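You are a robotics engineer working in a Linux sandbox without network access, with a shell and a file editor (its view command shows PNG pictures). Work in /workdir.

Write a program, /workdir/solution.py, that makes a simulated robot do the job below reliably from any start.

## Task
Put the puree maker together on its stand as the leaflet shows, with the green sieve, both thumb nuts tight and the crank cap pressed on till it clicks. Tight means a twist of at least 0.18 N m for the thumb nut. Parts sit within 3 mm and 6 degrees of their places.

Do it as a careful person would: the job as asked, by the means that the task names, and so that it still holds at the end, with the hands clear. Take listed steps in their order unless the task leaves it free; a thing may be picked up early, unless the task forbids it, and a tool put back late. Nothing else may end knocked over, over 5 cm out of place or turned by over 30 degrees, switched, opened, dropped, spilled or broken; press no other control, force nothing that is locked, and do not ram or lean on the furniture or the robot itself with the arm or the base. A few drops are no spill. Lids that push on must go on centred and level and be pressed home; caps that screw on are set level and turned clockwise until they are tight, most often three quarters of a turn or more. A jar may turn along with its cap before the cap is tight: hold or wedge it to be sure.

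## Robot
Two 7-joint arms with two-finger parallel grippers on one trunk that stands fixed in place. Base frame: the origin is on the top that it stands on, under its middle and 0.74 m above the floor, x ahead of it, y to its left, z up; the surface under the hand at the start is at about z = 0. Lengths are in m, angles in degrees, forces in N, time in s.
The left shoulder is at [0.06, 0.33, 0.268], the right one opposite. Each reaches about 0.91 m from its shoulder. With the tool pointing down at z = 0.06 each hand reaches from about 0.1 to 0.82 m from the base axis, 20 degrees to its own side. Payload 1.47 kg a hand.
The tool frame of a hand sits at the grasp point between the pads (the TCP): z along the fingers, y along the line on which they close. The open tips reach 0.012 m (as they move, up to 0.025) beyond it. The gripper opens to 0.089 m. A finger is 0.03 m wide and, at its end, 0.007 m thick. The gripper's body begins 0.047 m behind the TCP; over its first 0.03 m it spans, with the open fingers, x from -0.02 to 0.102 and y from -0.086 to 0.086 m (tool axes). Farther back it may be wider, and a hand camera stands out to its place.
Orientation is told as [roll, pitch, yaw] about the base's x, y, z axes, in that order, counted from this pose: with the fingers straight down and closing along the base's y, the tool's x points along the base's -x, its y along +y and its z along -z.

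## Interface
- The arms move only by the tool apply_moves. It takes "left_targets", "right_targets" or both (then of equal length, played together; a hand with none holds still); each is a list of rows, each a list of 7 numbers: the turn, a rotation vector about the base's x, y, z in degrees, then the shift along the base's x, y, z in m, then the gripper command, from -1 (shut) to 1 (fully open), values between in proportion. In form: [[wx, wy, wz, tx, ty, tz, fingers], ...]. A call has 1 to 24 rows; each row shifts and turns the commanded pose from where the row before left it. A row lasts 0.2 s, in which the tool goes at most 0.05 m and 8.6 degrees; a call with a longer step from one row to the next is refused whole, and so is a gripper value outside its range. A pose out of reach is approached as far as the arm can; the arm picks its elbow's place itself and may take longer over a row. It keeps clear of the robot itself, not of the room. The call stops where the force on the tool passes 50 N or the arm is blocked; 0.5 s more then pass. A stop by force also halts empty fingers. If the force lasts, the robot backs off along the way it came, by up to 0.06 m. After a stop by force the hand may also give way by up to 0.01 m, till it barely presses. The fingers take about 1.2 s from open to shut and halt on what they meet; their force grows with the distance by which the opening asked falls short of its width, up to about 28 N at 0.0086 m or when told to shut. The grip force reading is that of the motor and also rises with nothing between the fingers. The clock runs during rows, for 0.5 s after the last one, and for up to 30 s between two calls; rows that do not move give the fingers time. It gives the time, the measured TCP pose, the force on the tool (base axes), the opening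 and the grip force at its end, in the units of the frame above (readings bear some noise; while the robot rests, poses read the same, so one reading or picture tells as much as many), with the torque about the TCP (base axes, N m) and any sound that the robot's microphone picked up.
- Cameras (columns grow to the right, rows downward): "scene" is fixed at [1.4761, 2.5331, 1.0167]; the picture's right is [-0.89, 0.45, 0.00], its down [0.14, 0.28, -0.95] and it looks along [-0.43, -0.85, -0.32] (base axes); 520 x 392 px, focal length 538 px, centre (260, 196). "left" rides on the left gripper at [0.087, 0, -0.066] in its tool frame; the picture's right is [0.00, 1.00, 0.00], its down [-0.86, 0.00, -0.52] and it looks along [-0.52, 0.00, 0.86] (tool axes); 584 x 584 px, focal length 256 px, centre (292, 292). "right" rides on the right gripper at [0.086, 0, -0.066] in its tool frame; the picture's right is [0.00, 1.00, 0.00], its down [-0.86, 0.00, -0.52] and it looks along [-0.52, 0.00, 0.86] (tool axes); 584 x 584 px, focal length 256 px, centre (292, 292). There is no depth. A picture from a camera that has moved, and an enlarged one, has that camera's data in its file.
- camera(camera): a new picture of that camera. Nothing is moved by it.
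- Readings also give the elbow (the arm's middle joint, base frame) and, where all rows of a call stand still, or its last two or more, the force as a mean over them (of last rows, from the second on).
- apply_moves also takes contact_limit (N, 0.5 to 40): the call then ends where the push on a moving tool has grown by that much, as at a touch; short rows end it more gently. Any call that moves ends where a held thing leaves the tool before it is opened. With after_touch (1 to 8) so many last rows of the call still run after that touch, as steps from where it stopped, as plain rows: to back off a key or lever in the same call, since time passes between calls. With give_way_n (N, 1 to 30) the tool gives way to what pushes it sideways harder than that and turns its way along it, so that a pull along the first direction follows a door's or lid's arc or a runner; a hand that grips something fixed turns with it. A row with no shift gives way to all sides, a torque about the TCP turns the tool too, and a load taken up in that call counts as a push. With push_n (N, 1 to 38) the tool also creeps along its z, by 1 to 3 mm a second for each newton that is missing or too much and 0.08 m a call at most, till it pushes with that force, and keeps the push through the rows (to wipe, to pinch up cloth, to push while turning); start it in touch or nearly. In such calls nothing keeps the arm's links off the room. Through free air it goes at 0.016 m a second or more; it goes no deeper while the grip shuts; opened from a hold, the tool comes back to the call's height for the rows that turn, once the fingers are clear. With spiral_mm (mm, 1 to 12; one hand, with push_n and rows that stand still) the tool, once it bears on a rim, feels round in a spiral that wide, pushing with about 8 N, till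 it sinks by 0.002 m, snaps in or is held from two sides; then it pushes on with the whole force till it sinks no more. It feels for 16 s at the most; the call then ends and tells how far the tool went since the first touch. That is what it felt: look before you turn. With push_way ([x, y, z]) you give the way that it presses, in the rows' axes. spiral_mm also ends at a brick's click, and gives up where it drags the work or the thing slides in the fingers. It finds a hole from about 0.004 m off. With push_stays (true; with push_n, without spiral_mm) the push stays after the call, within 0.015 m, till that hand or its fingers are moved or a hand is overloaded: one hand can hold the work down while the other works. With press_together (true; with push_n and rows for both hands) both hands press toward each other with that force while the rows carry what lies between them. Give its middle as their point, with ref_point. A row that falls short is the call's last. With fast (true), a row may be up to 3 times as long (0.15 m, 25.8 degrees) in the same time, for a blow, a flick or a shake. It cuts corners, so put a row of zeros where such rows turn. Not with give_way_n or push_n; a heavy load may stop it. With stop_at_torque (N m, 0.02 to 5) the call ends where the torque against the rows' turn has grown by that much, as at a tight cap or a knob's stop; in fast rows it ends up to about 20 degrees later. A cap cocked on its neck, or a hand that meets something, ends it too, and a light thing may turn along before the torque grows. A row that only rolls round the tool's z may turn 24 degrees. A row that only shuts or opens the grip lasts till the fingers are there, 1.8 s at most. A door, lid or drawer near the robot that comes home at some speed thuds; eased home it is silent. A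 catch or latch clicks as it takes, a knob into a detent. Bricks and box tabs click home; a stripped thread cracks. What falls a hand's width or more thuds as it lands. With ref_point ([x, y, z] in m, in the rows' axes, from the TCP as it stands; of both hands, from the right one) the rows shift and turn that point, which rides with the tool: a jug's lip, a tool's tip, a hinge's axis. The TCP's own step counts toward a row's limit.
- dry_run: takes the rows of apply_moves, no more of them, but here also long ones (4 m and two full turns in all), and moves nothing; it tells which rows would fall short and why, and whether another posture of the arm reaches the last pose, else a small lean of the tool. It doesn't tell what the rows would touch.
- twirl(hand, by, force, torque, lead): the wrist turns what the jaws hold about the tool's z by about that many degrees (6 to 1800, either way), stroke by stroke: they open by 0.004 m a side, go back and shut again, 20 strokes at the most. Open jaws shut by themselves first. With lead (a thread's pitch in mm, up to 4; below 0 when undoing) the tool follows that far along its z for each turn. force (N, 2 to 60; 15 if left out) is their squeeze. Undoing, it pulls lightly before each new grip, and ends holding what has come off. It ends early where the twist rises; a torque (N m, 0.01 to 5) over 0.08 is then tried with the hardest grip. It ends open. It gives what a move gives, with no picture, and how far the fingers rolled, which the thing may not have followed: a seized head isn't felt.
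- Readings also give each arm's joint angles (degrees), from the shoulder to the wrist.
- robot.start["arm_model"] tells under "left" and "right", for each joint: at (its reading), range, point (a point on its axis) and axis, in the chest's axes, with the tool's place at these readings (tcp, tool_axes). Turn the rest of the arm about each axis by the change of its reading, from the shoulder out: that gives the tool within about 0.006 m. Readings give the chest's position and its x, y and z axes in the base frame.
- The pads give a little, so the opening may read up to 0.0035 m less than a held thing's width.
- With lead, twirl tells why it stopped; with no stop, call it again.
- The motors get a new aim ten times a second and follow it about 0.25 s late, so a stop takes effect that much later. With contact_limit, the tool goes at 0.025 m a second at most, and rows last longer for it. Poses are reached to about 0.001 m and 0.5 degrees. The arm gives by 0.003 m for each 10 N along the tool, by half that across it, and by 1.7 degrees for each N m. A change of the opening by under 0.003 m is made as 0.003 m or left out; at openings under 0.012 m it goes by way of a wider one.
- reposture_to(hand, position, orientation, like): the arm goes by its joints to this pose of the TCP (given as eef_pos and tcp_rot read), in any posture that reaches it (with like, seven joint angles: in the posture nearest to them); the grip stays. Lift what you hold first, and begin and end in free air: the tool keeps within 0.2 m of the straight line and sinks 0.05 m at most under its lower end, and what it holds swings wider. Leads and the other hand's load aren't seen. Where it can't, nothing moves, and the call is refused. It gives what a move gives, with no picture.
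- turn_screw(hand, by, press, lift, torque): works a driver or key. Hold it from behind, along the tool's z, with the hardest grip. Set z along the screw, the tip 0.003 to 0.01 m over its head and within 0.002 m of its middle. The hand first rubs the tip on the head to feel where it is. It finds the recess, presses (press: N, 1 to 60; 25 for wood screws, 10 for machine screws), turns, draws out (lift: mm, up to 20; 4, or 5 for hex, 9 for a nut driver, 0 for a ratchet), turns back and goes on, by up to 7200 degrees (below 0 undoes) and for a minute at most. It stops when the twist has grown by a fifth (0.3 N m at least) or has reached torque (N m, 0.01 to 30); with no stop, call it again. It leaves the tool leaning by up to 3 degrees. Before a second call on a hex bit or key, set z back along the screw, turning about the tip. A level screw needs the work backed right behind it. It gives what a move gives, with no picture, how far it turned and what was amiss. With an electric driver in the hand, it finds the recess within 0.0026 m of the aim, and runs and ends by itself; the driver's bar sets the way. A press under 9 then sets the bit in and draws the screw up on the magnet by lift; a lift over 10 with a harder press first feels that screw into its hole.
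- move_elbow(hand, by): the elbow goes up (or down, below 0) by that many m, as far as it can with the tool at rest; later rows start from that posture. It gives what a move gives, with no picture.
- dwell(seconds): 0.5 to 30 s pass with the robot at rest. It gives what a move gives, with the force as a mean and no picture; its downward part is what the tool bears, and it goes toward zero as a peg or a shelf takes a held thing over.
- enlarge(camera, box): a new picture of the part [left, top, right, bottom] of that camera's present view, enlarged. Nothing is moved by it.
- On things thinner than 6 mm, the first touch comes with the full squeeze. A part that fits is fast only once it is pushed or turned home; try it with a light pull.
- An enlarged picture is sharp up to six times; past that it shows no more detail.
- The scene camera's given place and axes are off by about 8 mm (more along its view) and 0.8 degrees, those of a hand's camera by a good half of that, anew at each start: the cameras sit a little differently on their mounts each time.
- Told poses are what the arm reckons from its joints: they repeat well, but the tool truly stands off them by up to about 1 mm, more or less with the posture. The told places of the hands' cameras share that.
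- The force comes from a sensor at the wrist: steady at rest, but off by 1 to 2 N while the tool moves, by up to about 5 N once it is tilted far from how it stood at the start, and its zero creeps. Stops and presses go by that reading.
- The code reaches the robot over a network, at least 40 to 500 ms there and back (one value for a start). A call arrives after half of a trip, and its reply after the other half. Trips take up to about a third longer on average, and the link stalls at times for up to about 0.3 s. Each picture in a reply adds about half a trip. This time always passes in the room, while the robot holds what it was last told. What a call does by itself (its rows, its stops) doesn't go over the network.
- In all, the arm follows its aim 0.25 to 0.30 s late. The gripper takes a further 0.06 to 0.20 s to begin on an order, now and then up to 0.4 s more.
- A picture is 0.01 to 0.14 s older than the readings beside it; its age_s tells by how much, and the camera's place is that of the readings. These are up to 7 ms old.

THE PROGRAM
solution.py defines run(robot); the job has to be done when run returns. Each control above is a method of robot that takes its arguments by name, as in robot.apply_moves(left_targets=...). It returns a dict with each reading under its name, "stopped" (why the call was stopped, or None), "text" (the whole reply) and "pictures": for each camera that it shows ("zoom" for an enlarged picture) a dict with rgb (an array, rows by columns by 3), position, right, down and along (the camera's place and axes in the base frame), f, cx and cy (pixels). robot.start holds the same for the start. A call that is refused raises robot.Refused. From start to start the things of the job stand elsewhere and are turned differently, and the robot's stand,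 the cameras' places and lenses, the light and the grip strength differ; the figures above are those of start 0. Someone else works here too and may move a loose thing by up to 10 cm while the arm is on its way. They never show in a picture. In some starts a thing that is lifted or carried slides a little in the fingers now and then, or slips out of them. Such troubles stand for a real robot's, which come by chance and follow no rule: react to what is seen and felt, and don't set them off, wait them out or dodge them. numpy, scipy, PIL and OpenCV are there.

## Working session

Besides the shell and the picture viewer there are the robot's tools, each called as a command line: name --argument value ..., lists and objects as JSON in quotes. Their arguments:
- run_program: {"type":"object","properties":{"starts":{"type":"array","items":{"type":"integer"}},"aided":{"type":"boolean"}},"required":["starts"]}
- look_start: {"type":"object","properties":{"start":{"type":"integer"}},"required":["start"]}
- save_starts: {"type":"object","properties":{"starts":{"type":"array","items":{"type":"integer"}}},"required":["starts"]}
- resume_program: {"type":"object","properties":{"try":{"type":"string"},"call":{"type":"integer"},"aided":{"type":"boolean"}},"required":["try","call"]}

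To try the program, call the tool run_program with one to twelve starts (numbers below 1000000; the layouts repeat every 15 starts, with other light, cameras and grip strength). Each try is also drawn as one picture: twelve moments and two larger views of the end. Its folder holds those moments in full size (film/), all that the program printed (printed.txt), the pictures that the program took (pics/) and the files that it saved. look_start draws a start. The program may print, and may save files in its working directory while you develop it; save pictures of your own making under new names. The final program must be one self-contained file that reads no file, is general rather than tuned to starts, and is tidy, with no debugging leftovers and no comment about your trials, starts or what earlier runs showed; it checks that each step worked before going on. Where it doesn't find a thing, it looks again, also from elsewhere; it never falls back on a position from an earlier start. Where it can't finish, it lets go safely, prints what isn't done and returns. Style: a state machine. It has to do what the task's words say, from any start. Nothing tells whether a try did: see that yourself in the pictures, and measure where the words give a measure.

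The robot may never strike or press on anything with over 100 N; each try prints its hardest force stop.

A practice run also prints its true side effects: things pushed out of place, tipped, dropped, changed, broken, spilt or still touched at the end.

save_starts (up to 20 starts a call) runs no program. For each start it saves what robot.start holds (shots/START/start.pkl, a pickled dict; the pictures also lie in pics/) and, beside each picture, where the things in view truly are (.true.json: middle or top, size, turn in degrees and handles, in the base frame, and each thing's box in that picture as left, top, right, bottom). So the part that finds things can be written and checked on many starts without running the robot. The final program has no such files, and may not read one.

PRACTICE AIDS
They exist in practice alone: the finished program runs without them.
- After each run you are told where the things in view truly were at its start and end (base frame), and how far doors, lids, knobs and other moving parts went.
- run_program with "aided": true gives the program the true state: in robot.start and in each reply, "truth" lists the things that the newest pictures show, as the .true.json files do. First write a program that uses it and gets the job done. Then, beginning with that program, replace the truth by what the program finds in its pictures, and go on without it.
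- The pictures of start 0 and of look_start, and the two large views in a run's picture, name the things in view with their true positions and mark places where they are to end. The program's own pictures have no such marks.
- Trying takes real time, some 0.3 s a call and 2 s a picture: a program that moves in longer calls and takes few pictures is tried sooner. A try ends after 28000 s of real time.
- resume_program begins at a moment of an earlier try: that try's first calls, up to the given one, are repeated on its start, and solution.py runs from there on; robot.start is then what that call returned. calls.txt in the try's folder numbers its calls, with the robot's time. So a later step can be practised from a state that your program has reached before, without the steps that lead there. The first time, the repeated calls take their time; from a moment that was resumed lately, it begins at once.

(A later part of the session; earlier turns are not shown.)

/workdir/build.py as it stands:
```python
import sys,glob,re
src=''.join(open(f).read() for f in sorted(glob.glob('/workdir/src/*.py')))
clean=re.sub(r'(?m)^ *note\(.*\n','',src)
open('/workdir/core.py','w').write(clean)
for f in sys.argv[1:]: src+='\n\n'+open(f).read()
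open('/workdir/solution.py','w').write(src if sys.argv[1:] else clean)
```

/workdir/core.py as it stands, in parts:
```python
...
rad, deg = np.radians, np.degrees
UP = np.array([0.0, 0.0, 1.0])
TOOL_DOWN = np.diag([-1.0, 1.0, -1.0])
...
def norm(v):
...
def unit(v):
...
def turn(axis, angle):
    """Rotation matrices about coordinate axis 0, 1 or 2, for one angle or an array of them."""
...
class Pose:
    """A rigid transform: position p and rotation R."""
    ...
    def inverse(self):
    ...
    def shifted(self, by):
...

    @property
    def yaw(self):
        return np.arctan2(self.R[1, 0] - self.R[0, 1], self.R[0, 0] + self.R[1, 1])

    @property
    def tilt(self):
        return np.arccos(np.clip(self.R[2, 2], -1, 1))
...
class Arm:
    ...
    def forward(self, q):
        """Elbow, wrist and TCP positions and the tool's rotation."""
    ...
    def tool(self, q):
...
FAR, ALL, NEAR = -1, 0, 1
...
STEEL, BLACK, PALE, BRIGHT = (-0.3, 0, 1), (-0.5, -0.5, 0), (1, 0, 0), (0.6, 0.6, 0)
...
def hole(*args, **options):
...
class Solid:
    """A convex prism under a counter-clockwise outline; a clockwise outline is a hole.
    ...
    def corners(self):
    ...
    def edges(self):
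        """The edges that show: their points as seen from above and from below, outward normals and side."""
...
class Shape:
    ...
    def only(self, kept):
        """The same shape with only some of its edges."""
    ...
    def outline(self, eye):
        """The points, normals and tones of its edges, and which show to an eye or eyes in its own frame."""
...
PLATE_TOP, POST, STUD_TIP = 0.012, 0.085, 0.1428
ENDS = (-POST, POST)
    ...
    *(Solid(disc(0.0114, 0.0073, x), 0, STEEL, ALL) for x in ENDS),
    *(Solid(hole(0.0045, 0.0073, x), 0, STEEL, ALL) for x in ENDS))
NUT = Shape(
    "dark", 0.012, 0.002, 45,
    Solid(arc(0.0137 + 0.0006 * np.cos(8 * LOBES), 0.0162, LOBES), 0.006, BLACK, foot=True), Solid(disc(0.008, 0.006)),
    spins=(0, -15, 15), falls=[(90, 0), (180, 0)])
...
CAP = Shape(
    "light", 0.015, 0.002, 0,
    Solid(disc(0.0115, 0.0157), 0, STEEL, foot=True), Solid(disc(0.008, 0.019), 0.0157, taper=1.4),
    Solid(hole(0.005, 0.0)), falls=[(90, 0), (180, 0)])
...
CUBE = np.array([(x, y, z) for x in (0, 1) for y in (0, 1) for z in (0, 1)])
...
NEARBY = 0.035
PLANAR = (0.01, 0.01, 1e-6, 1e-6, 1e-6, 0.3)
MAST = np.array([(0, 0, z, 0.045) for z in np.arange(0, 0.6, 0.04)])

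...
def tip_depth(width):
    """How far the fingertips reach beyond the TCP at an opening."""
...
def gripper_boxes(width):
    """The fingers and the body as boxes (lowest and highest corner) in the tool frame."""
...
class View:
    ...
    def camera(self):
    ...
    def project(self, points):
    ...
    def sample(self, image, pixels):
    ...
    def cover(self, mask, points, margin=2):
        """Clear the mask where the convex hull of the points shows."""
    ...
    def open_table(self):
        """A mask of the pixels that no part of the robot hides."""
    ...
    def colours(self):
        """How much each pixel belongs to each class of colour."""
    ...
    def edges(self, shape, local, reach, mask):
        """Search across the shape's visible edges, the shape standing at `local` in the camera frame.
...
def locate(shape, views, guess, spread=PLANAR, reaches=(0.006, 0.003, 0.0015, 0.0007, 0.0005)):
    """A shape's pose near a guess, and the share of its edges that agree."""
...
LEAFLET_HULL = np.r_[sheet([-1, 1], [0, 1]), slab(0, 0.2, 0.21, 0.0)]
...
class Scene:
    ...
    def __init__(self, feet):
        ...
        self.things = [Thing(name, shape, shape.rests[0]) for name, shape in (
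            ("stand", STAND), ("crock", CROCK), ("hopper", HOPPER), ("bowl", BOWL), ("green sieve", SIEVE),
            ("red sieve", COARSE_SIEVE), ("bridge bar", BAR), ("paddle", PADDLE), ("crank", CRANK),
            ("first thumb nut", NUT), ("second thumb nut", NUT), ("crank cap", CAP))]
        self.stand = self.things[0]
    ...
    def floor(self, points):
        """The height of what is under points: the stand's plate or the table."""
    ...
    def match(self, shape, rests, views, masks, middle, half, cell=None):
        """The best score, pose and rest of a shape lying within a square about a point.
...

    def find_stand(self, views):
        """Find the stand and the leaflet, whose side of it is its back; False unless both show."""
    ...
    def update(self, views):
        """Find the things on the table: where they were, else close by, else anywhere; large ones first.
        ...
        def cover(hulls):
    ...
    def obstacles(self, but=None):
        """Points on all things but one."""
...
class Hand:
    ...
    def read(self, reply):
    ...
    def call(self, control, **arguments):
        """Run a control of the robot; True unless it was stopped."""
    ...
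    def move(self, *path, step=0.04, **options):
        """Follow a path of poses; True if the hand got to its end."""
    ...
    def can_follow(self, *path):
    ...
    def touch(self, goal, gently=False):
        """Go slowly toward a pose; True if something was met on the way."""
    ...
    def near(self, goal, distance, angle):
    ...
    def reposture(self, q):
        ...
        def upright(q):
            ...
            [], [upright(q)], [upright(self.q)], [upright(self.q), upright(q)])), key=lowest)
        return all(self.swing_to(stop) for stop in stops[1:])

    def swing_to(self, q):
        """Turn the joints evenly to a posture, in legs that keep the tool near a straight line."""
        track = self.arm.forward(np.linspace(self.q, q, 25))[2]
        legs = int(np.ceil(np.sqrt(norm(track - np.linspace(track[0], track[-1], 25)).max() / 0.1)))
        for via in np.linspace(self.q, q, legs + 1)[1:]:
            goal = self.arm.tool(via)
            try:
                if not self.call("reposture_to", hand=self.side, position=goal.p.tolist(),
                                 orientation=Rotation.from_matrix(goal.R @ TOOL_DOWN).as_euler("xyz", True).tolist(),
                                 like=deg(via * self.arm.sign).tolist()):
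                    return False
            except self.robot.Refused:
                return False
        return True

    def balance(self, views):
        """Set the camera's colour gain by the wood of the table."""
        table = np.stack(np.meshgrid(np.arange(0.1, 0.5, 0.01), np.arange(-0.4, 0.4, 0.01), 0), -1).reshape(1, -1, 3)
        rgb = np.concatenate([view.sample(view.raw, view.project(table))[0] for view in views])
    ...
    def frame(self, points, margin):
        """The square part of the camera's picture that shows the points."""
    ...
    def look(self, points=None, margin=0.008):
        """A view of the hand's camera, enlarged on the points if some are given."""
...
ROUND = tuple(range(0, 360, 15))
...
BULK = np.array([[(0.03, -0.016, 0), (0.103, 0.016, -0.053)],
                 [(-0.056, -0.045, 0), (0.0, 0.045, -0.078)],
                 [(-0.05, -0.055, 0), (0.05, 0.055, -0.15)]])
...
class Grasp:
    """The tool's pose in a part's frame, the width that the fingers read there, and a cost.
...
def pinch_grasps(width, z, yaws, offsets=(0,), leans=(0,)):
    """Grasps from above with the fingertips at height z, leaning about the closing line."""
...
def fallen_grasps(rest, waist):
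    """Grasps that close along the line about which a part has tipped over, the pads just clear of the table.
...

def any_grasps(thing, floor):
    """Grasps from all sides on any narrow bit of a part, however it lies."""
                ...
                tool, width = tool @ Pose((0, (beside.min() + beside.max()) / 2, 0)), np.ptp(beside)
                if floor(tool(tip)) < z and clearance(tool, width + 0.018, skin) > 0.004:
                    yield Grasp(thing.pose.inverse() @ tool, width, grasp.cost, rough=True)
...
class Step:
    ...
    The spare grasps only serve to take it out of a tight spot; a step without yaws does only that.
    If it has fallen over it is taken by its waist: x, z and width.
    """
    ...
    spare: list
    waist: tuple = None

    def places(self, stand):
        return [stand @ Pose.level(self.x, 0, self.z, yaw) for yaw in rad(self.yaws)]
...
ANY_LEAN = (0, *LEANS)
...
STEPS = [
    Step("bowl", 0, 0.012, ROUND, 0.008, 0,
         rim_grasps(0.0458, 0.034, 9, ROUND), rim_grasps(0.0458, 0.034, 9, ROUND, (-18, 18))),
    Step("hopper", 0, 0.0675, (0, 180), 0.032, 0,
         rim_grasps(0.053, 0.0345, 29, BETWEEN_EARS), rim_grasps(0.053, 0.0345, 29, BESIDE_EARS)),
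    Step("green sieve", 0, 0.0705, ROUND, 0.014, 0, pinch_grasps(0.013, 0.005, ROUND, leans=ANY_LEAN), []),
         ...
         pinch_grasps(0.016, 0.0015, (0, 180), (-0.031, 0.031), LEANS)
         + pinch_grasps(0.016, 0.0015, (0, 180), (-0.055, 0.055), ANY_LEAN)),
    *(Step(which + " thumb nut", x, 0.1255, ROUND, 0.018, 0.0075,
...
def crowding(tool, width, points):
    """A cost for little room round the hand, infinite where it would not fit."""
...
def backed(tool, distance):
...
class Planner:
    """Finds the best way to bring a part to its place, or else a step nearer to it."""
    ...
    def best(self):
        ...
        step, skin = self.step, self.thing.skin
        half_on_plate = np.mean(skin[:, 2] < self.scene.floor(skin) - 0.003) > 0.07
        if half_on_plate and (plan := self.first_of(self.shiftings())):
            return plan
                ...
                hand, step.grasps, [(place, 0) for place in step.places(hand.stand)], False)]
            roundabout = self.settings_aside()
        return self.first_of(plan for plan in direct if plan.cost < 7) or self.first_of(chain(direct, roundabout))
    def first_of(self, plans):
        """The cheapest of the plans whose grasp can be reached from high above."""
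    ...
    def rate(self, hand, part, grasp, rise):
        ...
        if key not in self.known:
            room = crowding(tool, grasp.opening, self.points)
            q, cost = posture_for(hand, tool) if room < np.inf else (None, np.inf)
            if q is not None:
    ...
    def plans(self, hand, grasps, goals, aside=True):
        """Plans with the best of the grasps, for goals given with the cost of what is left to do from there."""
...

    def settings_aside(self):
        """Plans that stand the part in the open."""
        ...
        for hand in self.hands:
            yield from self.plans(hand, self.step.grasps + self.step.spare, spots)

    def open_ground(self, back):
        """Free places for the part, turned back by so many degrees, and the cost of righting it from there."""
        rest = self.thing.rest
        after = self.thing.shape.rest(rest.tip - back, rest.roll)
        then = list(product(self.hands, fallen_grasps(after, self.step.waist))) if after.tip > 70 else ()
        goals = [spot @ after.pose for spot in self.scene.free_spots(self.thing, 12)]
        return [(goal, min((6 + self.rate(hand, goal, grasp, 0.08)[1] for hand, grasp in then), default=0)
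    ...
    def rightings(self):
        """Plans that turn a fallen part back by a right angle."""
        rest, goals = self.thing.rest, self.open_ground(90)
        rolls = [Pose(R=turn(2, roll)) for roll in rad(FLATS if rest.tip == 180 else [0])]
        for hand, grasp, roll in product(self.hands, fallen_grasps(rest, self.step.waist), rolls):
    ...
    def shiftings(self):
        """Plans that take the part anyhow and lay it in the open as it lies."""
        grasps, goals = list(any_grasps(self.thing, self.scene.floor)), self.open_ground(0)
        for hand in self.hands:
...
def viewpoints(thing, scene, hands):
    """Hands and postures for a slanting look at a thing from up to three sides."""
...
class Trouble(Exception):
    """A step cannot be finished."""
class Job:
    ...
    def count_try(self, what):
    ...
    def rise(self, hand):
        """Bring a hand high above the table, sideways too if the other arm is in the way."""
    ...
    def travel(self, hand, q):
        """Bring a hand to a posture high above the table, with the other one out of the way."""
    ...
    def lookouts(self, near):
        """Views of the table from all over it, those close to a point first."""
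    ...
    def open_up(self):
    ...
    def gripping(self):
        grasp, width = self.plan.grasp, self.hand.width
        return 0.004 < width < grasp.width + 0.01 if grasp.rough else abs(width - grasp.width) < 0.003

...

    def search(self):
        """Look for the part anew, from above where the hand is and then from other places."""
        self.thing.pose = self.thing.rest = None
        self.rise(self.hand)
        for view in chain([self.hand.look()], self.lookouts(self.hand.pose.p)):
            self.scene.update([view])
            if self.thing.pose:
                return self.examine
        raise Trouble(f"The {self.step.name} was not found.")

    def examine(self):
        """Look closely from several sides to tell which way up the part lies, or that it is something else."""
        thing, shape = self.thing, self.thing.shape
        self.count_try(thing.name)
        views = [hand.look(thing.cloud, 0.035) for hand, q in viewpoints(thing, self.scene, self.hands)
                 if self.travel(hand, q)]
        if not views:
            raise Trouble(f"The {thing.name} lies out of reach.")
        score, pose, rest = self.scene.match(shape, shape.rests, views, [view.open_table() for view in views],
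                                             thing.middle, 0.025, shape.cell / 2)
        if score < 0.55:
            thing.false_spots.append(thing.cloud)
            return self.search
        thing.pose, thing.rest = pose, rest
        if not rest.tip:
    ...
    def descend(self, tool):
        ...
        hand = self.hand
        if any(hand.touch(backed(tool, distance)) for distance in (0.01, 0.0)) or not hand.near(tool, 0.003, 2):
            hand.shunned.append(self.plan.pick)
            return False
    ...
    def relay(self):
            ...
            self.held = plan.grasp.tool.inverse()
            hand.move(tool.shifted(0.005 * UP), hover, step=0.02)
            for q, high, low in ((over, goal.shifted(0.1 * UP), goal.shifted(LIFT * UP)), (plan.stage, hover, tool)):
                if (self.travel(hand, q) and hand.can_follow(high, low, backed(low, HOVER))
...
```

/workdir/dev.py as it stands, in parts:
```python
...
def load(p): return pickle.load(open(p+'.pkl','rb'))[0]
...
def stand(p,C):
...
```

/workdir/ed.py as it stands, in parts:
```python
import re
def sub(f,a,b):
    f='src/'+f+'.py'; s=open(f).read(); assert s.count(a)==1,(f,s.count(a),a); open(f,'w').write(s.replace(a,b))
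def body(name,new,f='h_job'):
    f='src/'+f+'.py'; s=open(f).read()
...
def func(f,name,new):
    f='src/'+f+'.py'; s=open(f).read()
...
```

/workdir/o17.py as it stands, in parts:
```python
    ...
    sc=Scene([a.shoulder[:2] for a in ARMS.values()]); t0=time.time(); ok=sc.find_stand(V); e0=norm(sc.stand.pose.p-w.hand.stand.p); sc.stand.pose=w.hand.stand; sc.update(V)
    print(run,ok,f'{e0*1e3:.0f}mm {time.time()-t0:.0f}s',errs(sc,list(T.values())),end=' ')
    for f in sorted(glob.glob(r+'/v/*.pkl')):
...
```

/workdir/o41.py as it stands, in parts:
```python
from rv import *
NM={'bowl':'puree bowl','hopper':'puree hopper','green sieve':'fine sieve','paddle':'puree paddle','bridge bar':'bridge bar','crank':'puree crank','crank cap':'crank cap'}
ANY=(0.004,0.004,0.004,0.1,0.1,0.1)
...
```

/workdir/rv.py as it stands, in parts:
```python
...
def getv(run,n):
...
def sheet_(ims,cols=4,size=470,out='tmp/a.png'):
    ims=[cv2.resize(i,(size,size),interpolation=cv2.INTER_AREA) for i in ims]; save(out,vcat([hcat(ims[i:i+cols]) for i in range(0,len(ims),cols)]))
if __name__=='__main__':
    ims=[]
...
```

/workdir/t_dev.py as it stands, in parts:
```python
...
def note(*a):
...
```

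```bash
cd /workdir && export OMP_NUM_THREADS=1; cat >> src/d_view.py <<'EOF'


def contrast(shape, views, masks, reach):
    """A function that rates many poses at once by how the shape stands out within `reach` of its edges."""
    images = [cv2.GaussianBlur(np.dstack([view.raw * view.hand.gain, view.colours[shape.colour] * mask]), (0, 0),
                               reach * view.f / (2 * view.camera.p[2])) for view, mask in zip(views, masks)]

    def rate(p, R):
        total = 0
        for view, image, mask in zip(views, images, masks):
            origins, turned = view.camera.inverse()(p)[:, None], view.camera.R.T @ R
            points, normals, tones, shown = shape.outline(-(origins @ turned)[:, 0])
            points, normals = points @ np.swapaxes(turned, 1, 2) + origins, normals @ np.swapaxes(turned, 1, 2)
            pixels = view.pixels(points)
            across = unit(view.pixels(points + 1e-4 * normals) - pixels) * reach * view.f / points[..., 2:]
            inner, outer = view.sample(image, pixels - across), view.sample(image, pixels + across)
            steps = np.clip(((inner - outer)[..., :3] * tones).sum(2) / 15, -0.3, 1)
            values = (steps + inner[..., 3] / 2 - outer[..., 3] / 4) * shown * view.sample(mask, pixels)
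            total += values.sum(1) / shown.sum(1).clip(len(tones) / 3)
        lowest = (p[:, 2:] + R[:, 2] @ shape.corners[::4].T).min(1)
        return total / len(views) + 20 * np.minimum(0, lowest + 0.003)

    return rate


def locate_askew(shape, views, masks, middle, half):
    """The pose of a shape at any height and tilt within a square about a point, or None.

    Many poses are drawn at random, and the best of them climb in ever smaller steps.
    """
    few, centre, random = shape.only(np.s_[::len(shape.edges) // 45]), shape.corners.mean(0), np.random.default_rng(0)
    size = int(2 + (half / 0.045) ** 2), 15000
    R = turn(2, random.uniform(0, 2 * np.pi, size)) @ turn(1, random.normal(0, 1.1, size))
    R = R @ turn(2, random.uniform(0, 2 * np.pi, size))
    p = middle * (1, 1, 0) + random.uniform((-half, -half, 0), (half, half, 0.17), (*size, 3)) - R @ centre
    scores = np.concatenate(list(map(contrast(few, views, masks, 0.008), p, R)))
    p, R = np.concatenate(p), np.concatenate(R)
    for reach, count in ((0.008, 1500), (0.005, 600), (0.003, 250), (0.0015, 100)):
        best, rate = np.argsort(-scores)[:count], contrast(few, views, masks, reach)
        p, R, scores = p[best], R[best], rate(p[best], R[best])
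        for _ in range(50):
            shift, spin = random.normal(0, reach * random.uniform(0.1, 1.2, (count, 1)), (2, count, 3))
            new_R = Rotation.from_rotvec(spin / shape.radius).as_matrix() @ R
            new_p = p + shift + (R - new_R) @ centre
            better = (new_scores := rate(new_p, new_R)) > scores
            p[better], R[better], scores[better] = new_p[better], new_R[better], new_scores[better]
    fits = [(*locate(shape, views, Pose(p[i], R[i]), ASKEW), scores[i]) for i in np.argsort(-scores)[:24:3]]
    pose, quality, score = max(fits, key=lambda item: item[1] + item[2])
    note("  askew", quality, score, pose(centre), deg(pose.tilt))
    return pose if quality > 0.3 and score > 0.75 else None
EOF
python3 - <<'EOF'
from ed import *
sub('d_view','PLANAR = (0.01, 0.01, 1e-6, 1e-6, 1e-6, 0.3)\n','PLANAR, ASKEW = (0.01, 0.01, 1e-6, 1e-6, 1e-6, 0.3), (0.004, 0.004, 0.004, 0.1, 0.1, 0.1)\n')
sub('c_shape','''    *(Solid(hole(0.0045, 0.0073, x), 0, STEEL, ALL) for x in ENDS))''','''    *(Solid(hole(0.0045, 0.0073, x), 0, STEEL, ALL) for x in ENDS), falls=[(175, 0)])''')
sub('e_scene','''    @property
    def middle(self):''','''    @property
    def askew(self):
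        return self.rest not in self.shape.rests

    @property
    def middle(self):''')
sub('e_scene','''    def find_stand(self, views):''','''    def search_askew(self, thing, views, middle, half):
        """The pose of a thing about a point, whatever it leans or lies on, or None."""
        if thing.shape in (NUT, CAP):  # Their edges do not tell their tilt.
            return None
        masks = [view.open_table() for view in views]
        for (view, mask), hull in product(zip(views, masks), [self.leaflet(LEAFLET_HULL), *thing.false_spots]):
            view.cover(mask, hull)
        return locate_askew(thing.shape, views, masks, middle, half)

    def identify(self, thing, views):
        """Tell from close views how a thing lies; False if it is not there."""
        shape, rests = thing.shape, thing.shape.rests
        if found := self.search_askew(thing, views, thing.middle, 0.05):
            gap = (found(shape.skin)[:, 2] - self.floor(found(shape.skin))).min()
            rests = [rest for rest in rests if abs(rest.tip - deg(found.tilt)) < 6 and gap < 0.005]
        score, pose, rest = self.match(shape, rests, views, [view.open_table() for view in views],
                                       thing.middle, 0.025, shape.cell / 2) if rests else (0, None, None)
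        note("  EXAMINE", len(views), score, rest and (rest.tip, rest.roll, pose.p, deg(pose.yaw)))
        if score > 0.55:
            refined, quality = (pose, 0) if rest.tip else locate(shape, views, pose)
            thing.pose, thing.rest = refined if quality > 0.4 else pose, rest
        elif found:
            thing.pose, thing.rest = found, shape.rest(deg(found.tilt), deg(np.arctan2(found.R[2, 1], -found.R[2, 0])))
        return score > 0.55 or found is not None

    def find_stand(self, views):''')
body('search','''
    def search(self):
        """Look for the part anew, from above where the hand is and then from other places."""
        thing, views = self.thing, []
        thing.pose = thing.rest = None
        self.rise(self.hand)
        for view in chain([self.hand.look()], self.lookouts(self.hand.pose.p)):
            views.append(view)
            self.scene.update([view])
            if thing.pose is None and len(views) % 2 and len(views) > 1:
                middle = views[0].tool.p if len(views) == 3 else view.tool.p
                thing.pose = self.scene.search_askew(thing, views[-3:], middle, 0.15)
            note("  search", thing.pose and thing.pose.p)
            if thing.pose:
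                return self.examine
        raise Trouble(f"The {thing.name} was not found.")
''')
body('examine','''
    def examine(self):
        """Look closely from several sides to tell how the part lies, or that it is something else."""
        thing = self.thing
        self.count_try(thing.name)
        views = [hand.look(thing.cloud, 0.035) for hand, q in viewpoints(thing, self.scene, self.hands)
                 if self.travel(hand, q)]
        if not views:
            raise Trouble(f"The {thing.name} lies out of reach.")
        if self.scene.identify(thing, views):
            return self.choose
        thing.false_spots.append(thing.cloud)
        return self.search
''')
EOF
python3 build.py; cat > o44.py <<'EOF'
from rv import *
import core
NM={'bowl':'puree bowl','hopper':'puree hopper','green sieve':'fine sieve','paddle':'puree paddle','bridge bar':'bridge bar','crank':'puree crank','crank cap':'crank cap'}
def case(run,ns):
    sc,hands,step=scene_of(run,ns[0]); k=[s.name for s in STEPS].index(step.name)
    for s in STEPS[:k]: sc[s.name].mounted=True
    views=[getv(run,n) for n in ns]; th=sc[step.name]; T=[t for v in views for t in v.d['truth'] or [] if t['name']==NM.get(step.name,'thumb nut')]
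    th.rest=None
    return sc,hands,step,th,views,T
mid=lambda th:th.pose((th.shape.corners.min(0)+th.shape.corners.max(0))/2)
if __name__=='__main__':
  out={}
  for run,ns in (('026_131',(26,27,28)),('026_138',(36,37,38)),('026_139',(32,33,34)),('026_136',(61,62,63)),('026_132',(58,59,60)),('026_137',(63,64,65)),('026_135',(69,70,71)),('026_134',(55,56,57)),('026_130',(41,42,43)),('016_14',(48,49,50)),('015_2',(119,120,121)))[int(sys.argv[1])::2]:
    sc,hands,step,th,views,T=case(run,ns); t0=time.time()
    if th.pose is None: th.pose=sc.search_askew(th,views,views[0].tool.p,.15); ok=th.pose is not None
    else: ok=sc.identify(th,views)
    print(run,th.name,T[0]['centre'],T[0]['tilt'],'->',ok and (mid(th),round(deg(th.pose.tilt)),th.rest and (th.askew,round(th.rest.tip),round(th.rest.roll))),f'{time.time()-t0:.0f}s',flush=True)
    if ok: out[run]=ns,th.pose.p,th.pose.R
  pickle.dump(out,open(f'tmp/ask{sys.argv[1]}.pkl','wb'))
EOF
(python3 o44.py 0 > tmp/e0.txt 2>&1 &  python3 o44.py 1 > tmp/e1.txt 2>&1; wait); cat tmp/e0.txt tmp/e1.txt
```

```text
026_131 bowl [0.358, 0.19, 0.043] 8 -> (array([0.3583, 0.1914, 0.0421]), 8, (True, 8, -22)) 8s
026_139 bowl [0.355, -0.1, 0.043] 70 -> (array([ 0.356 , -0.0999,  0.0424]), 70, (True, 70, 8)) 8s
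026_132 green sieve [0.297, -0.186, 0.088] 22 -> (array([ 0.2996, -0.1871,  0.0879]), 24, None) 12s
026_135 bridge bar [0.334, 0.154, 0.114] 17 -> (array([0.333 , 0.1534, 0.1144]), 12, None) 13s
026_130 green sieve [0.307, 0.194, 0.065] 180 -> (array([0.3069, 0.1939, 0.0764]), 2, None) 12s
015_2 crank [0.168, 0.138, 0.009] 154 -> (array([0.1687, 0.139 , 0.009 ]), 154, (False, 154, 180)) 7s
026_138 hopper [0.131, 0.167, 0.033] 11 -> (array([0.1306, 0.1672, 0.0319]), 10, (True, 10, -145)) 9s
026_136 bridge bar [0.422, -0.274, 0.009] 175 -> (array([ 0.4206, -0.2736,  0.0089]), 175, (False, 175, 0)) 10s
026_137 bridge bar [0.309, 0.194, 0.126] 0 -> False 12s
026_134 paddle [0.219, 0.031, 0.021] 111 -> (array([0.2175, 0.0276, 0.0173]), 111, (False, 111, 20)) 9s
016_14 paddle [0.041, -0.188, 0.017] 111 -> False 11s
```

```bash
cd /workdir && export OMP_NUM_THREADS=1; cat > o45.py <<'EOF'
from o44 import *
import re
src=open('src/d_view.py').read(); src=src[src.index('def contrast'):]
exec(src.replace('default_rng(0)','default_rng(SEED[0])'),core.__dict__); core.SEED=[0]; core.note=lambda *a:print(*[np.round(x,3) if not isinstance(x,str) else x for x in a],flush=True)
for run,ns in eval(sys.argv[1]):
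  for seed in range(3):
    core.SEED[0]=seed; sc,hands,step,th,views,T=case(run,ns); print(run,T and T[0]['centre'],end=' '); sc.search_askew(th,views,views[0].tool.p,.15)
EOF
(python3 o45.py "[('026_137',(63,64,65))]" > tmp/e0.txt 2>&1 &  python3 o45.py "[('026_135',(69,70,71))]" > tmp/e1.txt 2>&1; wait); cat tmp/e0.txt tmp/e1.txt; python3 rv.py 026_137 -63 -64 -65
```

```text
026_137 [0.309, 0.194, 0.126]   askew 0.595 0.67 [0.307 0.19  0.109] 25.103
026_137 [0.309, 0.194, 0.126]   askew 0.69 0.834 [0.308 0.191 0.114] 10.411
026_137 [0.309, 0.194, 0.126]   askew 0.65 0.796 [0.308 0.19  0.112] 15.076
026_135 [0.334, 0.154, 0.114]   askew 0.882 0.892 [0.333 0.154 0.112] 11.628
026_135 [0.334, 0.154, 0.114]   askew 0.882 0.675 [0.333 0.154 0.111] 13.78
026_135 [0.334, 0.154, 0.114]   askew 0.87 0.812 [0.333 0.154 0.111] 15.054
```

```bash
cd /workdir && export OMP_NUM_THREADS=1; python3 - <<'EOF'
from ed import *
sub('d_view','''            new_R = Rotation.from_rotvec(spin / shape.radius).as_matrix() @ R
''','''            new_R = R @ Rotation.from_rotvec(spin / levers).as_matrix()
''')
sub('d_view','''    size = int(2 + (half / 0.045) ** 2), 15000
''','''    levers = np.sqrt(2 * (shape.corners.var(0).sum() - shape.corners.var(0)))
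    size = int(2 + (half / 0.045) ** 2), 15000
''')
sub('d_view','''    fits = [(*locate(shape, views, Pose(p[i], R[i]), ASKEW), scores[i]) for i in np.argsort(-scores)[:24:3]]
    pose, quality, score = max(fits, key=lambda item: item[1] + item[2])
    note("  askew", quality, score, pose(centre), deg(pose.tilt))
    return pose if quality > 0.3 and score > 0.75 else None
''','''    fits = [locate(shape, views, Pose(p[i], R[i]), ASKEW) for i in np.argsort(-scores)[:24:3]]
    scores = [quality + rate(pose.p[None], pose.R[None])[0] for pose, quality in fits]
    note("  askew", max(scores), fits[np.argmax(scores)][1], fits[np.argmax(scores)][0](centre), deg(fits[np.argmax(scores)][0].tilt))
    return fits[np.argmax(scores)][0] if max(scores) > 1.1 else None
''')
EOF
python3 build.py; (python3 o45.py "[('026_137',(63,64,65)),('026_137',(67,68,69)),('026_137',(71,72,73))]" > tmp/e0.txt 2>&1 &  python3 o45.py "[('026_135',(69,70,71)),('026_135',(75,76,77)),('026_139',(37,38,39))]" > tmp/e1.txt 2>&1; wait); cat tmp/e0.txt tmp/e1.txt
```

```text
026_137 [0.309, 0.194, 0.126]   askew 1.442 0.624 [0.307 0.19  0.108] 13.304
026_137 [0.309, 0.194, 0.126]   askew 1.566 0.705 [0.307 0.191 0.115] 6.834
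026_137 [0.309, 0.194, 0.126]   askew 1.441 0.624 [0.307 0.19  0.108] 14.447
026_137 [0.309, 0.194, 0.126]   askew 1.714 0.759 [0.307 0.192 0.122] 2.756
026_137 [0.309, 0.194, 0.126]   askew 1.716 0.76 [0.307 0.192 0.122] 2.895
026_137 [0.309, 0.194, 0.126]   askew 1.72 0.762 [0.307 0.192 0.122] 3.098
026_137 [0.309, 0.194, 0.126]   askew 0.771 0.34 [0.42  0.289 0.089] 51.418
026_137 [0.309, 0.194, 0.126]   askew 0.69 0.292 [0.42  0.283 0.089] 78.418
026_137 [0.309, 0.194, 0.126]   askew 0.675 0.359 [0.369 0.295 0.066] 57.464
026_135 [0.334, 0.154, 0.114]   askew 1.787 0.884 [0.333 0.154 0.112] 12.797
026_135 [0.334, 0.154, 0.114]   askew 1.09 0.426 [0.252 0.138 0.124] 4.66
026_135 [0.334, 0.154, 0.114]   askew 1.094 0.427 [0.252 0.139 0.124] 4.307
026_135 [0.334, 0.154, 0.114]   askew 0.757 0.216 [0.313 0.274 0.144] 120.005
026_135 [0.334, 0.154, 0.114]   askew 0.912 0.34 [0.35  0.296 0.182] 93.778
026_135 [0.334, 0.154, 0.114]   askew 0.748 0.278 [0.326 0.278 0.153] 39.744
026_139 [0.355, -0.1, 0.043]   askew 1.63 0.844 [ 0.355 -0.101  0.043] 69.241
026_139 [0.355, -0.1, 0.043]   askew 1.633 0.848 [ 0.355 -0.101  0.043] 69.241
026_139 [0.355, -0.1, 0.043]   askew 1.63 0.844 [ 0.355 -0.101  0.043] 69.253
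```

```bash
cd /workdir && export OMP_NUM_THREADS=1; python3 - <<'EOF'
from ed import *
sub('d_view','''def locate_askew(shape, views, masks, middle, half):
    """The pose of a shape at any height and tilt within a square about a point, or None.
''','''def locate_askew(shape, views, masks, supports):
    """The pose of a shape that lies at any tilt just above one of the given points, or None.
''')
sub('d_view','''    size = int(2 + (half / 0.045) ** 2), 15000
''','''    size = 2 + len(supports) // 120, 15000
''')
sub('d_view','''    p = middle * (1, 1, 0) + random.uniform((-half, -half, 0), (half, half, 0.17), (*size, 3)) - R @ centre
''','''    p = random.choice(supports, size) + random.normal(centre[2] * UP, 0.012, (*size, 3)) - R @ centre
''')
sub('e_scene','''        return locate_askew(thing.shape, views, masks, middle, half)
''','''        table = np.stack(np.meshgrid(*[np.arange(-half, half, 0.01)] * 2, 0), -1).reshape(-1, 3) + middle * (1, 1, 0)
        points = np.unique(np.r_[table, self.obstacles(but=thing)].round(2), axis=0)
        return locate_askew(thing.shape, views, masks, points[abs(points - middle)[:, :2].max(1) < half])
''')
EOF
python3 build.py; time (python3 o45.py "[('026_137',(63,64,65)),('026_137',(67,68,69)),('026_132',(58,59,60))]" > tmp/e0.txt 2>&1 &  python3 o45.py "[('026_135',(69,70,71)),('026_135',(71,72,73)),('026_139',(37,38,39))]" > tmp/e1.txt 2>&1; wait); cat tmp/e0.txt tmp/e1.txt
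```

```text
026_137 [0.309, 0.194, 0.126]   askew 1.713 0.805 [0.307 0.192 0.121] 2.559
026_137 [0.309, 0.194, 0.126]   askew 1.676 0.81 [0.307 0.192 0.121] 1.342
026_137 [0.309, 0.194, 0.126]   askew 1.516 0.7 [0.307 0.191 0.114] 6.726
026_137 [0.309, 0.194, 0.126]   askew 1.711 0.757 [0.307 0.192 0.122] 2.392
026_137 [0.309, 0.194, 0.126]   askew 1.731 0.768 [0.308 0.192 0.122] 3.661
026_137 [0.309, 0.194, 0.126]   askew 1.717 0.759 [0.307 0.192 0.122] 3.233
026_132 [0.297, -0.186, 0.088]   askew 2.322 1.0 [ 0.298 -0.186  0.083] 24.088
026_132 [0.297, -0.186, 0.088]   askew 2.323 1.0 [ 0.296 -0.185  0.08 ] 155.928
026_132 [0.297, -0.186, 0.088]   askew 2.322 1.0 [ 0.298 -0.186  0.083] 24.105
026_135 [0.334, 0.154, 0.114]   askew 1.068 0.43 [0.252 0.141 0.127] 9.925
026_135 [0.334, 0.154, 0.114]   askew 1.108 0.423 [0.251 0.138 0.126] 6.628
026_135 [0.334, 0.154, 0.114]   askew 1.16 0.474 [0.331 0.147 0.086] 18.316
026_135 [0.334, 0.154, 0.114]   askew 1.86 0.907 [0.333 0.154 0.112] 13.858
026_135 [0.334, 0.154, 0.114]   askew 1.86 0.907 [0.333 0.154 0.112] 13.588
026_135 [0.334, 0.154, 0.114]   askew 1.857 0.904 [0.333 0.154 0.112] 14.664
026_139 [0.355, -0.1, 0.043]   askew 1.636 0.847 [ 0.355 -0.101  0.043] 69.241
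026_139 [0.355, -0.1, 0.043]   askew 1.635 0.848 [ 0.355 -0.101  0.044] 69.254
026_139 [0.355, -0.1, 0.043]   askew 1.63 0.844 [ 0.355 -0.101  0.043] 69.246
real	2m10.422s
user	4m0.992s
sys	0m15.252s
```

```bash
cd /workdir && export OMP_NUM_THREADS=1; python3 - <<'EOF'
from ed import *
sub('d_view','''    few, centre, random = shape.only(np.s_[::len(shape.edges) // 45]), shape.corners.mean(0), np.random.default_rng(0)
''','''    along = np.cumsum(norm(np.diff(shape.edges[:, :3], axis=0)).clip(0, 0.006))
    few = shape.only(np.searchsorted(along, np.linspace(0, along[-1], 45)))
    centre, random = shape.corners.mean(0), np.random.default_rng(0)
''')
EOF
python3 build.py; time (python3 o45.py "[('026_137',(63,64,65)),('026_138',(35,36,37))]" > tmp/e0.txt 2>&1 &  python3 o45.py "[('026_135',(69,70,71)),('026_134',(54,55,56))]" > tmp/e1.txt 2>&1; wait); cat tmp/e0.txt tmp/e1.txt
```

```text
026_137 [0.309, 0.194, 0.126]   askew 1.777 0.806 [0.307 0.192 0.121] 1.556
026_137 [0.309, 0.194, 0.126]   askew 1.771 0.799 [0.307 0.192 0.121] 2.279
026_137 [0.309, 0.194, 0.126]   askew 1.777 0.812 [0.307 0.192 0.122] 1.553
026_138 [0.131, 0.167, 0.033]   askew 2.071 0.889 [0.128 0.167 0.044] 10.644
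026_138 [0.131, 0.167, 0.033]   askew 2.064 0.885 [0.129 0.167 0.044] 10.436
026_138 [0.131, 0.167, 0.033]   askew 2.051 0.885 [0.129 0.167 0.044] 10.435
026_135 [0.334, 0.154, 0.114]   askew 1.829 0.884 [0.333 0.154 0.112] 12.396
026_135 [0.334, 0.154, 0.114]   askew 1.828 0.882 [0.333 0.154 0.111] 11.847
026_135 [0.334, 0.154, 0.114]   askew 1.82 0.884 [0.333 0.154 0.111] 13.031
026_134 [0.219, 0.031, 0.021]   askew 0.989 0.338 [ 0.246 -0.013  0.047] 70.346
026_134 [0.219, 0.031, 0.021]   askew 1.301 0.548 [0.227 0.017 0.03 ] 112.118
026_134 [0.219, 0.031, 0.021]   askew 1.326 0.519 [0.226 0.015 0.027] 112.914
real	1m38.157s
user	3m3.907s
sys	0m7.089s
```

```bash
cd /workdir && export OMP_NUM_THREADS=1; python3 - <<'EOF'
from ed import *
sub('d_view','''        return total / len(views) + 20 * np.minimum(0, lowest + 0.003)''','''        return total / len(views) + 20 * np.minimum(0, lowest + 0.003) + 0.03 * R[:, 2, 2]''')
sub('d_view','''    """A function that rates many poses at once by how the shape stands out within `reach` of its edges."""''','''    """A function that rates many poses at once by how the shape stands out within `reach` of its edges.

    Poses that sink into the table lose; upright ones win a tie.
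    """''')
func('g_plan','clearance','''
def hand_boxes(width):
    """The hand and all that lies behind it, as boxes in the tool frame."""
    boxes = np.concatenate([gripper_boxes(width), BULK])
    boxes[:, 0, 2] = -0.3
    return boxes


def clearance(tool, width, points):
    """The least distance from the hand to points it could touch."""
    boxes = hand_boxes(width)
    lowest = tool(boxes[0, 1] * (CUBE * (2, 2, 0) - (1, 1, -1)))[:, 2].min()
    points = points[(points[:, 2] > lowest - 0.001) & (norm(points[:, :2] - tool.p[:2]) < 0.25)]
    local = tool.inverse()(points).T
    x, y, z = (np.maximum(0, np.maximum(low[:, None] - along, along - high[:, None]))
               for along, low, high in zip(local, boxes[:, 0].T, boxes[:, 1].T))
    return np.sqrt((x * x + y * y + z * z).min(initial=0.01))
''')
func('g_plan','any_grasps','''
def any_grasps(thing):
    """Grasps from all sides on any narrow bit of a part, however it lies."""
    skin, tip = thing.skin, tip_depth(0.02) * UP
    middle = Pose((skin.min(0) + skin.max(0)) * (0.5, 0.5, 0) + max(0, skin[:, 2].min() - PLATE_TOP) * UP)
    for z in (0.002, PLATE_TOP + 0.002, 0.036):
        for grasp in pinch_grasps(0.02, z, ROUND, np.arange(-0.042, 0.043, 0.007), range(-60, 31, 15)):
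            tool = middle @ grasp.tool
            x, y, depth = (tool.inverse()(skin) - tip).T
            between, beside = y[(abs(x) < 0.011) & (depth < -0.005)], y[(abs(x) < 0.02) & (depth < 0.003)]
            if len(between) > 0.15 * len(skin) and np.ptp(beside) < min(np.ptp(between) + 0.004, 0.034):
                tool, width = tool @ Pose((0, (beside.min() + beside.max()) / 2, 0)), np.ptp(beside)
                if clearance(tool, width + 0.018, skin) > 0.004:
                    yield Grasp(thing.pose.inverse() @ tool, width, grasp.cost, rough=True)
''')
sub('g_plan','any_grasps(self.thing, self.scene.floor)','any_grasps(self.thing)')
sub('g_plan','''            room = crowding(tool, grasp.opening, self.points)
''','''            corners = tool(np.concatenate([low + CUBE * (high - low) for low, high in hand_boxes(grasp.opening)]))
            sunk = grasp.rough and (corners[:, 2] < self.scene.floor(corners) - 0.001).any()
            room = np.inf if sunk else crowding(tool, grasp.opening, self.points)
''')
sub('g_plan','''        half_on_plate = np.mean(skin[:, 2] < self.scene.floor(skin) - 0.003) > 0.07
''','''        if self.thing.askew:
            grasps = [replace(grasp, rough=True) for grasp in step.grasps + step.spare]
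            return self.first_of(self.settings_aside(grasps)) or self.first_of(self.shiftings())
        half_on_plate = np.mean(skin[:, 2] < self.scene.floor(skin) - 0.003) > 0.07
''')
sub('g_plan','roundabout = self.settings_aside()','roundabout = self.settings_aside(step.grasps + step.spare)')
sub('g_plan','''    def settings_aside(self):''','''    def settings_aside(self, grasps):''')
sub('g_plan','yield from self.plans(hand, self.step.grasps + self.step.spare, spots)','yield from self.plans(hand, grasps, spots)')
sub('g_plan','''        rest = self.thing.rest
        after = self.thing.shape.rest(rest.tip - back, rest.roll)
        then = list(product(self.hands, fallen_grasps(after, self.step.waist))) if after.tip > 70 else ()
''','''        rest, waist = self.thing.rest, self.step.waist
        after = self.thing.shape.rest(rest.tip - back, rest.roll)
        then = list(product(self.hands, fallen_grasps(after, waist))) if after.tip > 70 and waist else ()
''')
sub('g_plan','''        """Plans that turn a fallen part back by a right angle."""
        rest, goals = self.thing.rest, self.open_ground(90)
''','''        """Plans that turn a fallen part back, onto its side or so far that it drops upright."""
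        rest, goals = self.thing.rest, self.open_ground(self.step.back)
''')
sub('g_plan','''    If it has fallen over it is taken by its waist: x, z and width.''','''    If it has fallen over it is taken by its waist (x, z and width) and turned back by so many degrees at a time.''')
sub('g_plan','''    waist: tuple = None
''','''    waist: tuple = None
    back: float = 90
''')
sub('g_plan','''         + pinch_grasps(0.016, 0.0015, (0, 180), (-0.055, 0.055), ANY_LEAN)),''','''         + pinch_grasps(0.016, 0.0015, (0, 180), (-0.055, 0.055), ANY_LEAN), (-0.037, 0.0035, 0.016), 120),''')
sub('h_job','0.004 < width < grasp.width','0.0025 < width < grasp.width')
sub('h_job','''        if any(hand.touch(backed(tool, distance)) for distance in (0.01, 0.0)) or not hand.near(tool, 0.003, 2):
''','''        touched = any(hand.touch(backed(tool, distance)) for distance in (0.01, 0.0))
        if touched and not self.plan.grasp.rough or not hand.near(tool, 0.004, 2):
''')
sub('h_job','''            hand.move(tool.shifted(0.005 * UP), hover, step=0.02)
            for q, high, low in''','''            points, out = self.scene.obstacles(but=self.thing), [tool.shifted(z * UP) for z in (0.01, 0.03, 0.06)]
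            if any(clearance(pose, hand.width, points) < 0.003 for pose in out) or not hand.can_follow(*out):
                out = [tool.shifted(0.005 * UP), hover]
            if not hand.move(*out, contact_limit=15):
                self.open_up()
                hand.shunned.append(plan.pick)
                return self.search
            for q, high, low in''')
body('swing_to','''
    def swing_to(self, q):
        """Turn the joints evenly to a posture, in legs that keep the tool near a straight line."""
        track = self.arm.forward(np.linspace(self.q, q, 25))[2]
        legs = int(np.ceil(np.sqrt(norm(track - np.linspace(track[0], track[-1], 25)).max() / 0.1)))
        for via in np.linspace(self.q, q, legs + 1)[1:]:
            path = [self.arm.tool(joints) for joints in np.linspace(self.q, via, 9)[1:]]
            try:
                done = self.call("reposture_to", hand=self.side, position=path[-1].p.tolist(),
                                 orientation=Rotation.from_matrix(path[-1].R @ TOOL_DOWN).as_euler("xyz", True).tolist(),
                                 like=deg(via * self.arm.sign).tolist())
            except self.robot.Refused:
                done = self.can_follow(*path) and self.move(*path)
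                note("  BY ROWS", done, deg(self.q - via).round())
            if not done:
                return False
        return True
''','f_hand')
EOF
python3 build.py; cat > o46.py <<'EOF'
from o44 import *
A={**pickle.load(open('tmp/ask0.pkl','rb')),**pickle.load(open('tmp/ask1.pkl','rb'))}
sc,hands,step,th,views,T=case('026_137',(63,64,65)); p=sc.search_askew(th,views,views[0].tool.p,.08); A['026_137']=((63,64,65),p.p,p.R)
for run,(ns,p,R) in A.items():
    sc,hands,step,th,views,T=case(run,ns); f=th.pose=Pose(p,R); t0=time.time()
    th.rest=next((r for r in th.shape.rests if abs(r.tip-deg(f.tilt))<.5 and th.skin[:,2].min()<.002),None) or th.shape.rest(deg(f.tilt),deg(np.arctan2(f.R[2,1],-f.R[2,0])))
    pl=Planner(step,sc,hands).best()
    print(run,th.name,th.askew,round(th.rest.tip),pl and (pl.hand.side,round(pl.cost,1),'lean',round(180-deg((th.pose@pl.grasp.tool).tilt)),round(180-deg((pl.goal@pl.grasp.tool).tilt)),'goal',pl.goal.p,round(deg(pl.goal.tilt)),pl.grasp.width,deg(pl.pick).round(),deg(pl.place).round()),f'{time.time()-t0:.0f}s',flush=True)
EOF
python3 o46.py
```

```text
026_131 bowl True 8 ('right', np.float64(5.2), 'lean', 11, 9, 'goal', array([0.44, 0.1 , 0.  ]), 0, 0.005, array([ 43.,  24.,  14., 114.,   7.,  36.,  70.]), array([ 44.,  20.,   3., 124.,   2.,  27.,  75.])) 2s
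026_139 bowl True 70 ('right', np.float64(14.2), 'lean', 60, 20, 'goal', array([ 0.58, -0.34,  0.  ]), 0, 0.005, array([  80.,   36.,  -26.,  105.,  -19.,   92., -120.]), array([ 26.,  26., -17., 114., -13.,  52., -25.])) 2s
026_132 green sieve True 24 ('right', np.float64(7.6), 'lean', 11, 13, 'goal', array([0.28, 0.02, 0.  ]), 0, 0.013, array([  28.,  -21.,   -4.,  158.,    9.,   51., -125.]), array([ 69.,  19., -10., 128.,  -1.,  47., -15.])) 2s
026_135 bridge bar True 12 ('left', np.float64(16.3), 'lean', 26, 24, 'goal', array([0.54, 0.3 , 0.  ]), 0, 0.016, array([ -49.,  -10.,   -9.,  144.,   22.,   63., -110.]), array([ -45.,   30.,   27.,  117.,   13.,   45., -120.])) 1s
026_130 green sieve True 2 ('right', np.float64(9.2), 'lean', 2, 0, 'goal', array([0.48, 0.14, 0.  ]), 0, 0.013, array([ 66.,  29.,  -1., 100.,  -2.,  52.,  95.]), array([ 46.,  45.,   3.,  86.,  -3.,  50., 110.])) 1s
015_2 crank False 154 ('left', np.float64(7.4), 'lean', 30, 60, 'goal', array([ 0.3834, -0.2234,  0.0258]), 64, 0.02, array([-90.,   4.,  14., 151.,  16.,  54.,  15.]), array([-86.,  41.,  18., 126., -26., -42.,  -5.])) 5s
026_138 hopper True 10 ('left', np.float64(5.8), 'lean', 27, 29, 'goal', array([0.32, 0.44, 0.  ]), 0, 0.005, array([-35.,  -5., -32., 151.,   1.,  60.,  75.]), array([ 34.,  16.,  -9., 127.,   0.,  66.,  85.])) 1s
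026_136 bridge bar False 175 ('right', np.float64(11.4), 'lean', 0, 0, 'goal', array([ 0.1598, -0.0002,  0.0168]), 175, np.float64(0.024632358860008863), array([ -7.,   5.,  14., 151.,  -3.,  24., -95.]), array([ 37.,   2.,  36., 156.,  -2.,  23.,  35.])) 1s
026_134 paddle False 111 ('right', np.float64(16.4), 'lean', 15, 15, 'goal', array([ 0.1789, -0.1552,  0.0345]), 111, np.float64(0.01873028519840117), array([ 94.,  13., -21., 139., -14.,  37., -50.]), array([ 60.,  -7.,   8., 162., -13.,  38., -25.])) 2s
026_137 bridge bar True 2 ('left', np.float64(6.5), 'lean', 2, 0, 'goal', array([0.16, 0.02, 0.  ]), 0, 0.016, array([-37., -36.,   3., 163.,   1.,  52., -65.]), array([-76.,  -5.,   1., 164.,   0.,  21., -30.])) 1s
```

```bash
cd /workdir && export OMP_NUM_THREADS=1; python3 - <<'EOF'
from ed import *
sub('e_scene','''            gap = (found(shape.skin)[:, 2] - self.floor(found(shape.skin))).min()
            rests = [rest for rest in rests if abs(rest.tip - deg(found.tilt)) < 6 and gap < 0.005]
''','''            centre = shape.skin.mean(0)
            height = found(centre)[2] - self.floor(found(centre))
            rests = [rest for rest in rests
                     if abs(rest.tip - deg(found.tilt)) < 6 and abs(rest.pose(centre)[2] - height) < 0.005]
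''')
EOF
python3 build.py; cat > o47.py <<'EOF'
from o44 import *
ims=[]
for n in range(120,152):
    sc,hands,step,th,views,T=case('026_140',(n,)); v=views[0]
    if v.f>300: continue
    p=v.hand.stand([-.02,-.05,.021]); T=[t for t in T if t['centre'][2]<.05]
    if not T: continue
    p=np.array(T[0]['centre']); c=v.project(p).astype(int).clip(50,534)
    m=v.open_table(); m0=m.copy()
    for h in [hull for t in sc.things if t.mounted for hull in t.hulls if hull[:,2].max()>PLATE_TOP]: v.cover(m,h)
    s=[round(float(sc.match(NUT,NUT.rests,[v],[k],p,.02)[0]),2) for k in (m,m0)]
    im=v.rgb.copy(); im[m<.5]=im[m<.5]*.6+(0,0,80); d=np.repeat((v.colours['dark']*255).astype(np.uint8)[...,None],3,2)
    ims+=[label(cv2.resize(a[c[1]-50:c[1]+50,c[0]-50:c[0]+50],(300,300)),f'{n} {s}') for a in (im,d)]
print(len(ims)); sheet_(ims[:18],6,280)
EOF
python3 o47.py
```

```text
46
```

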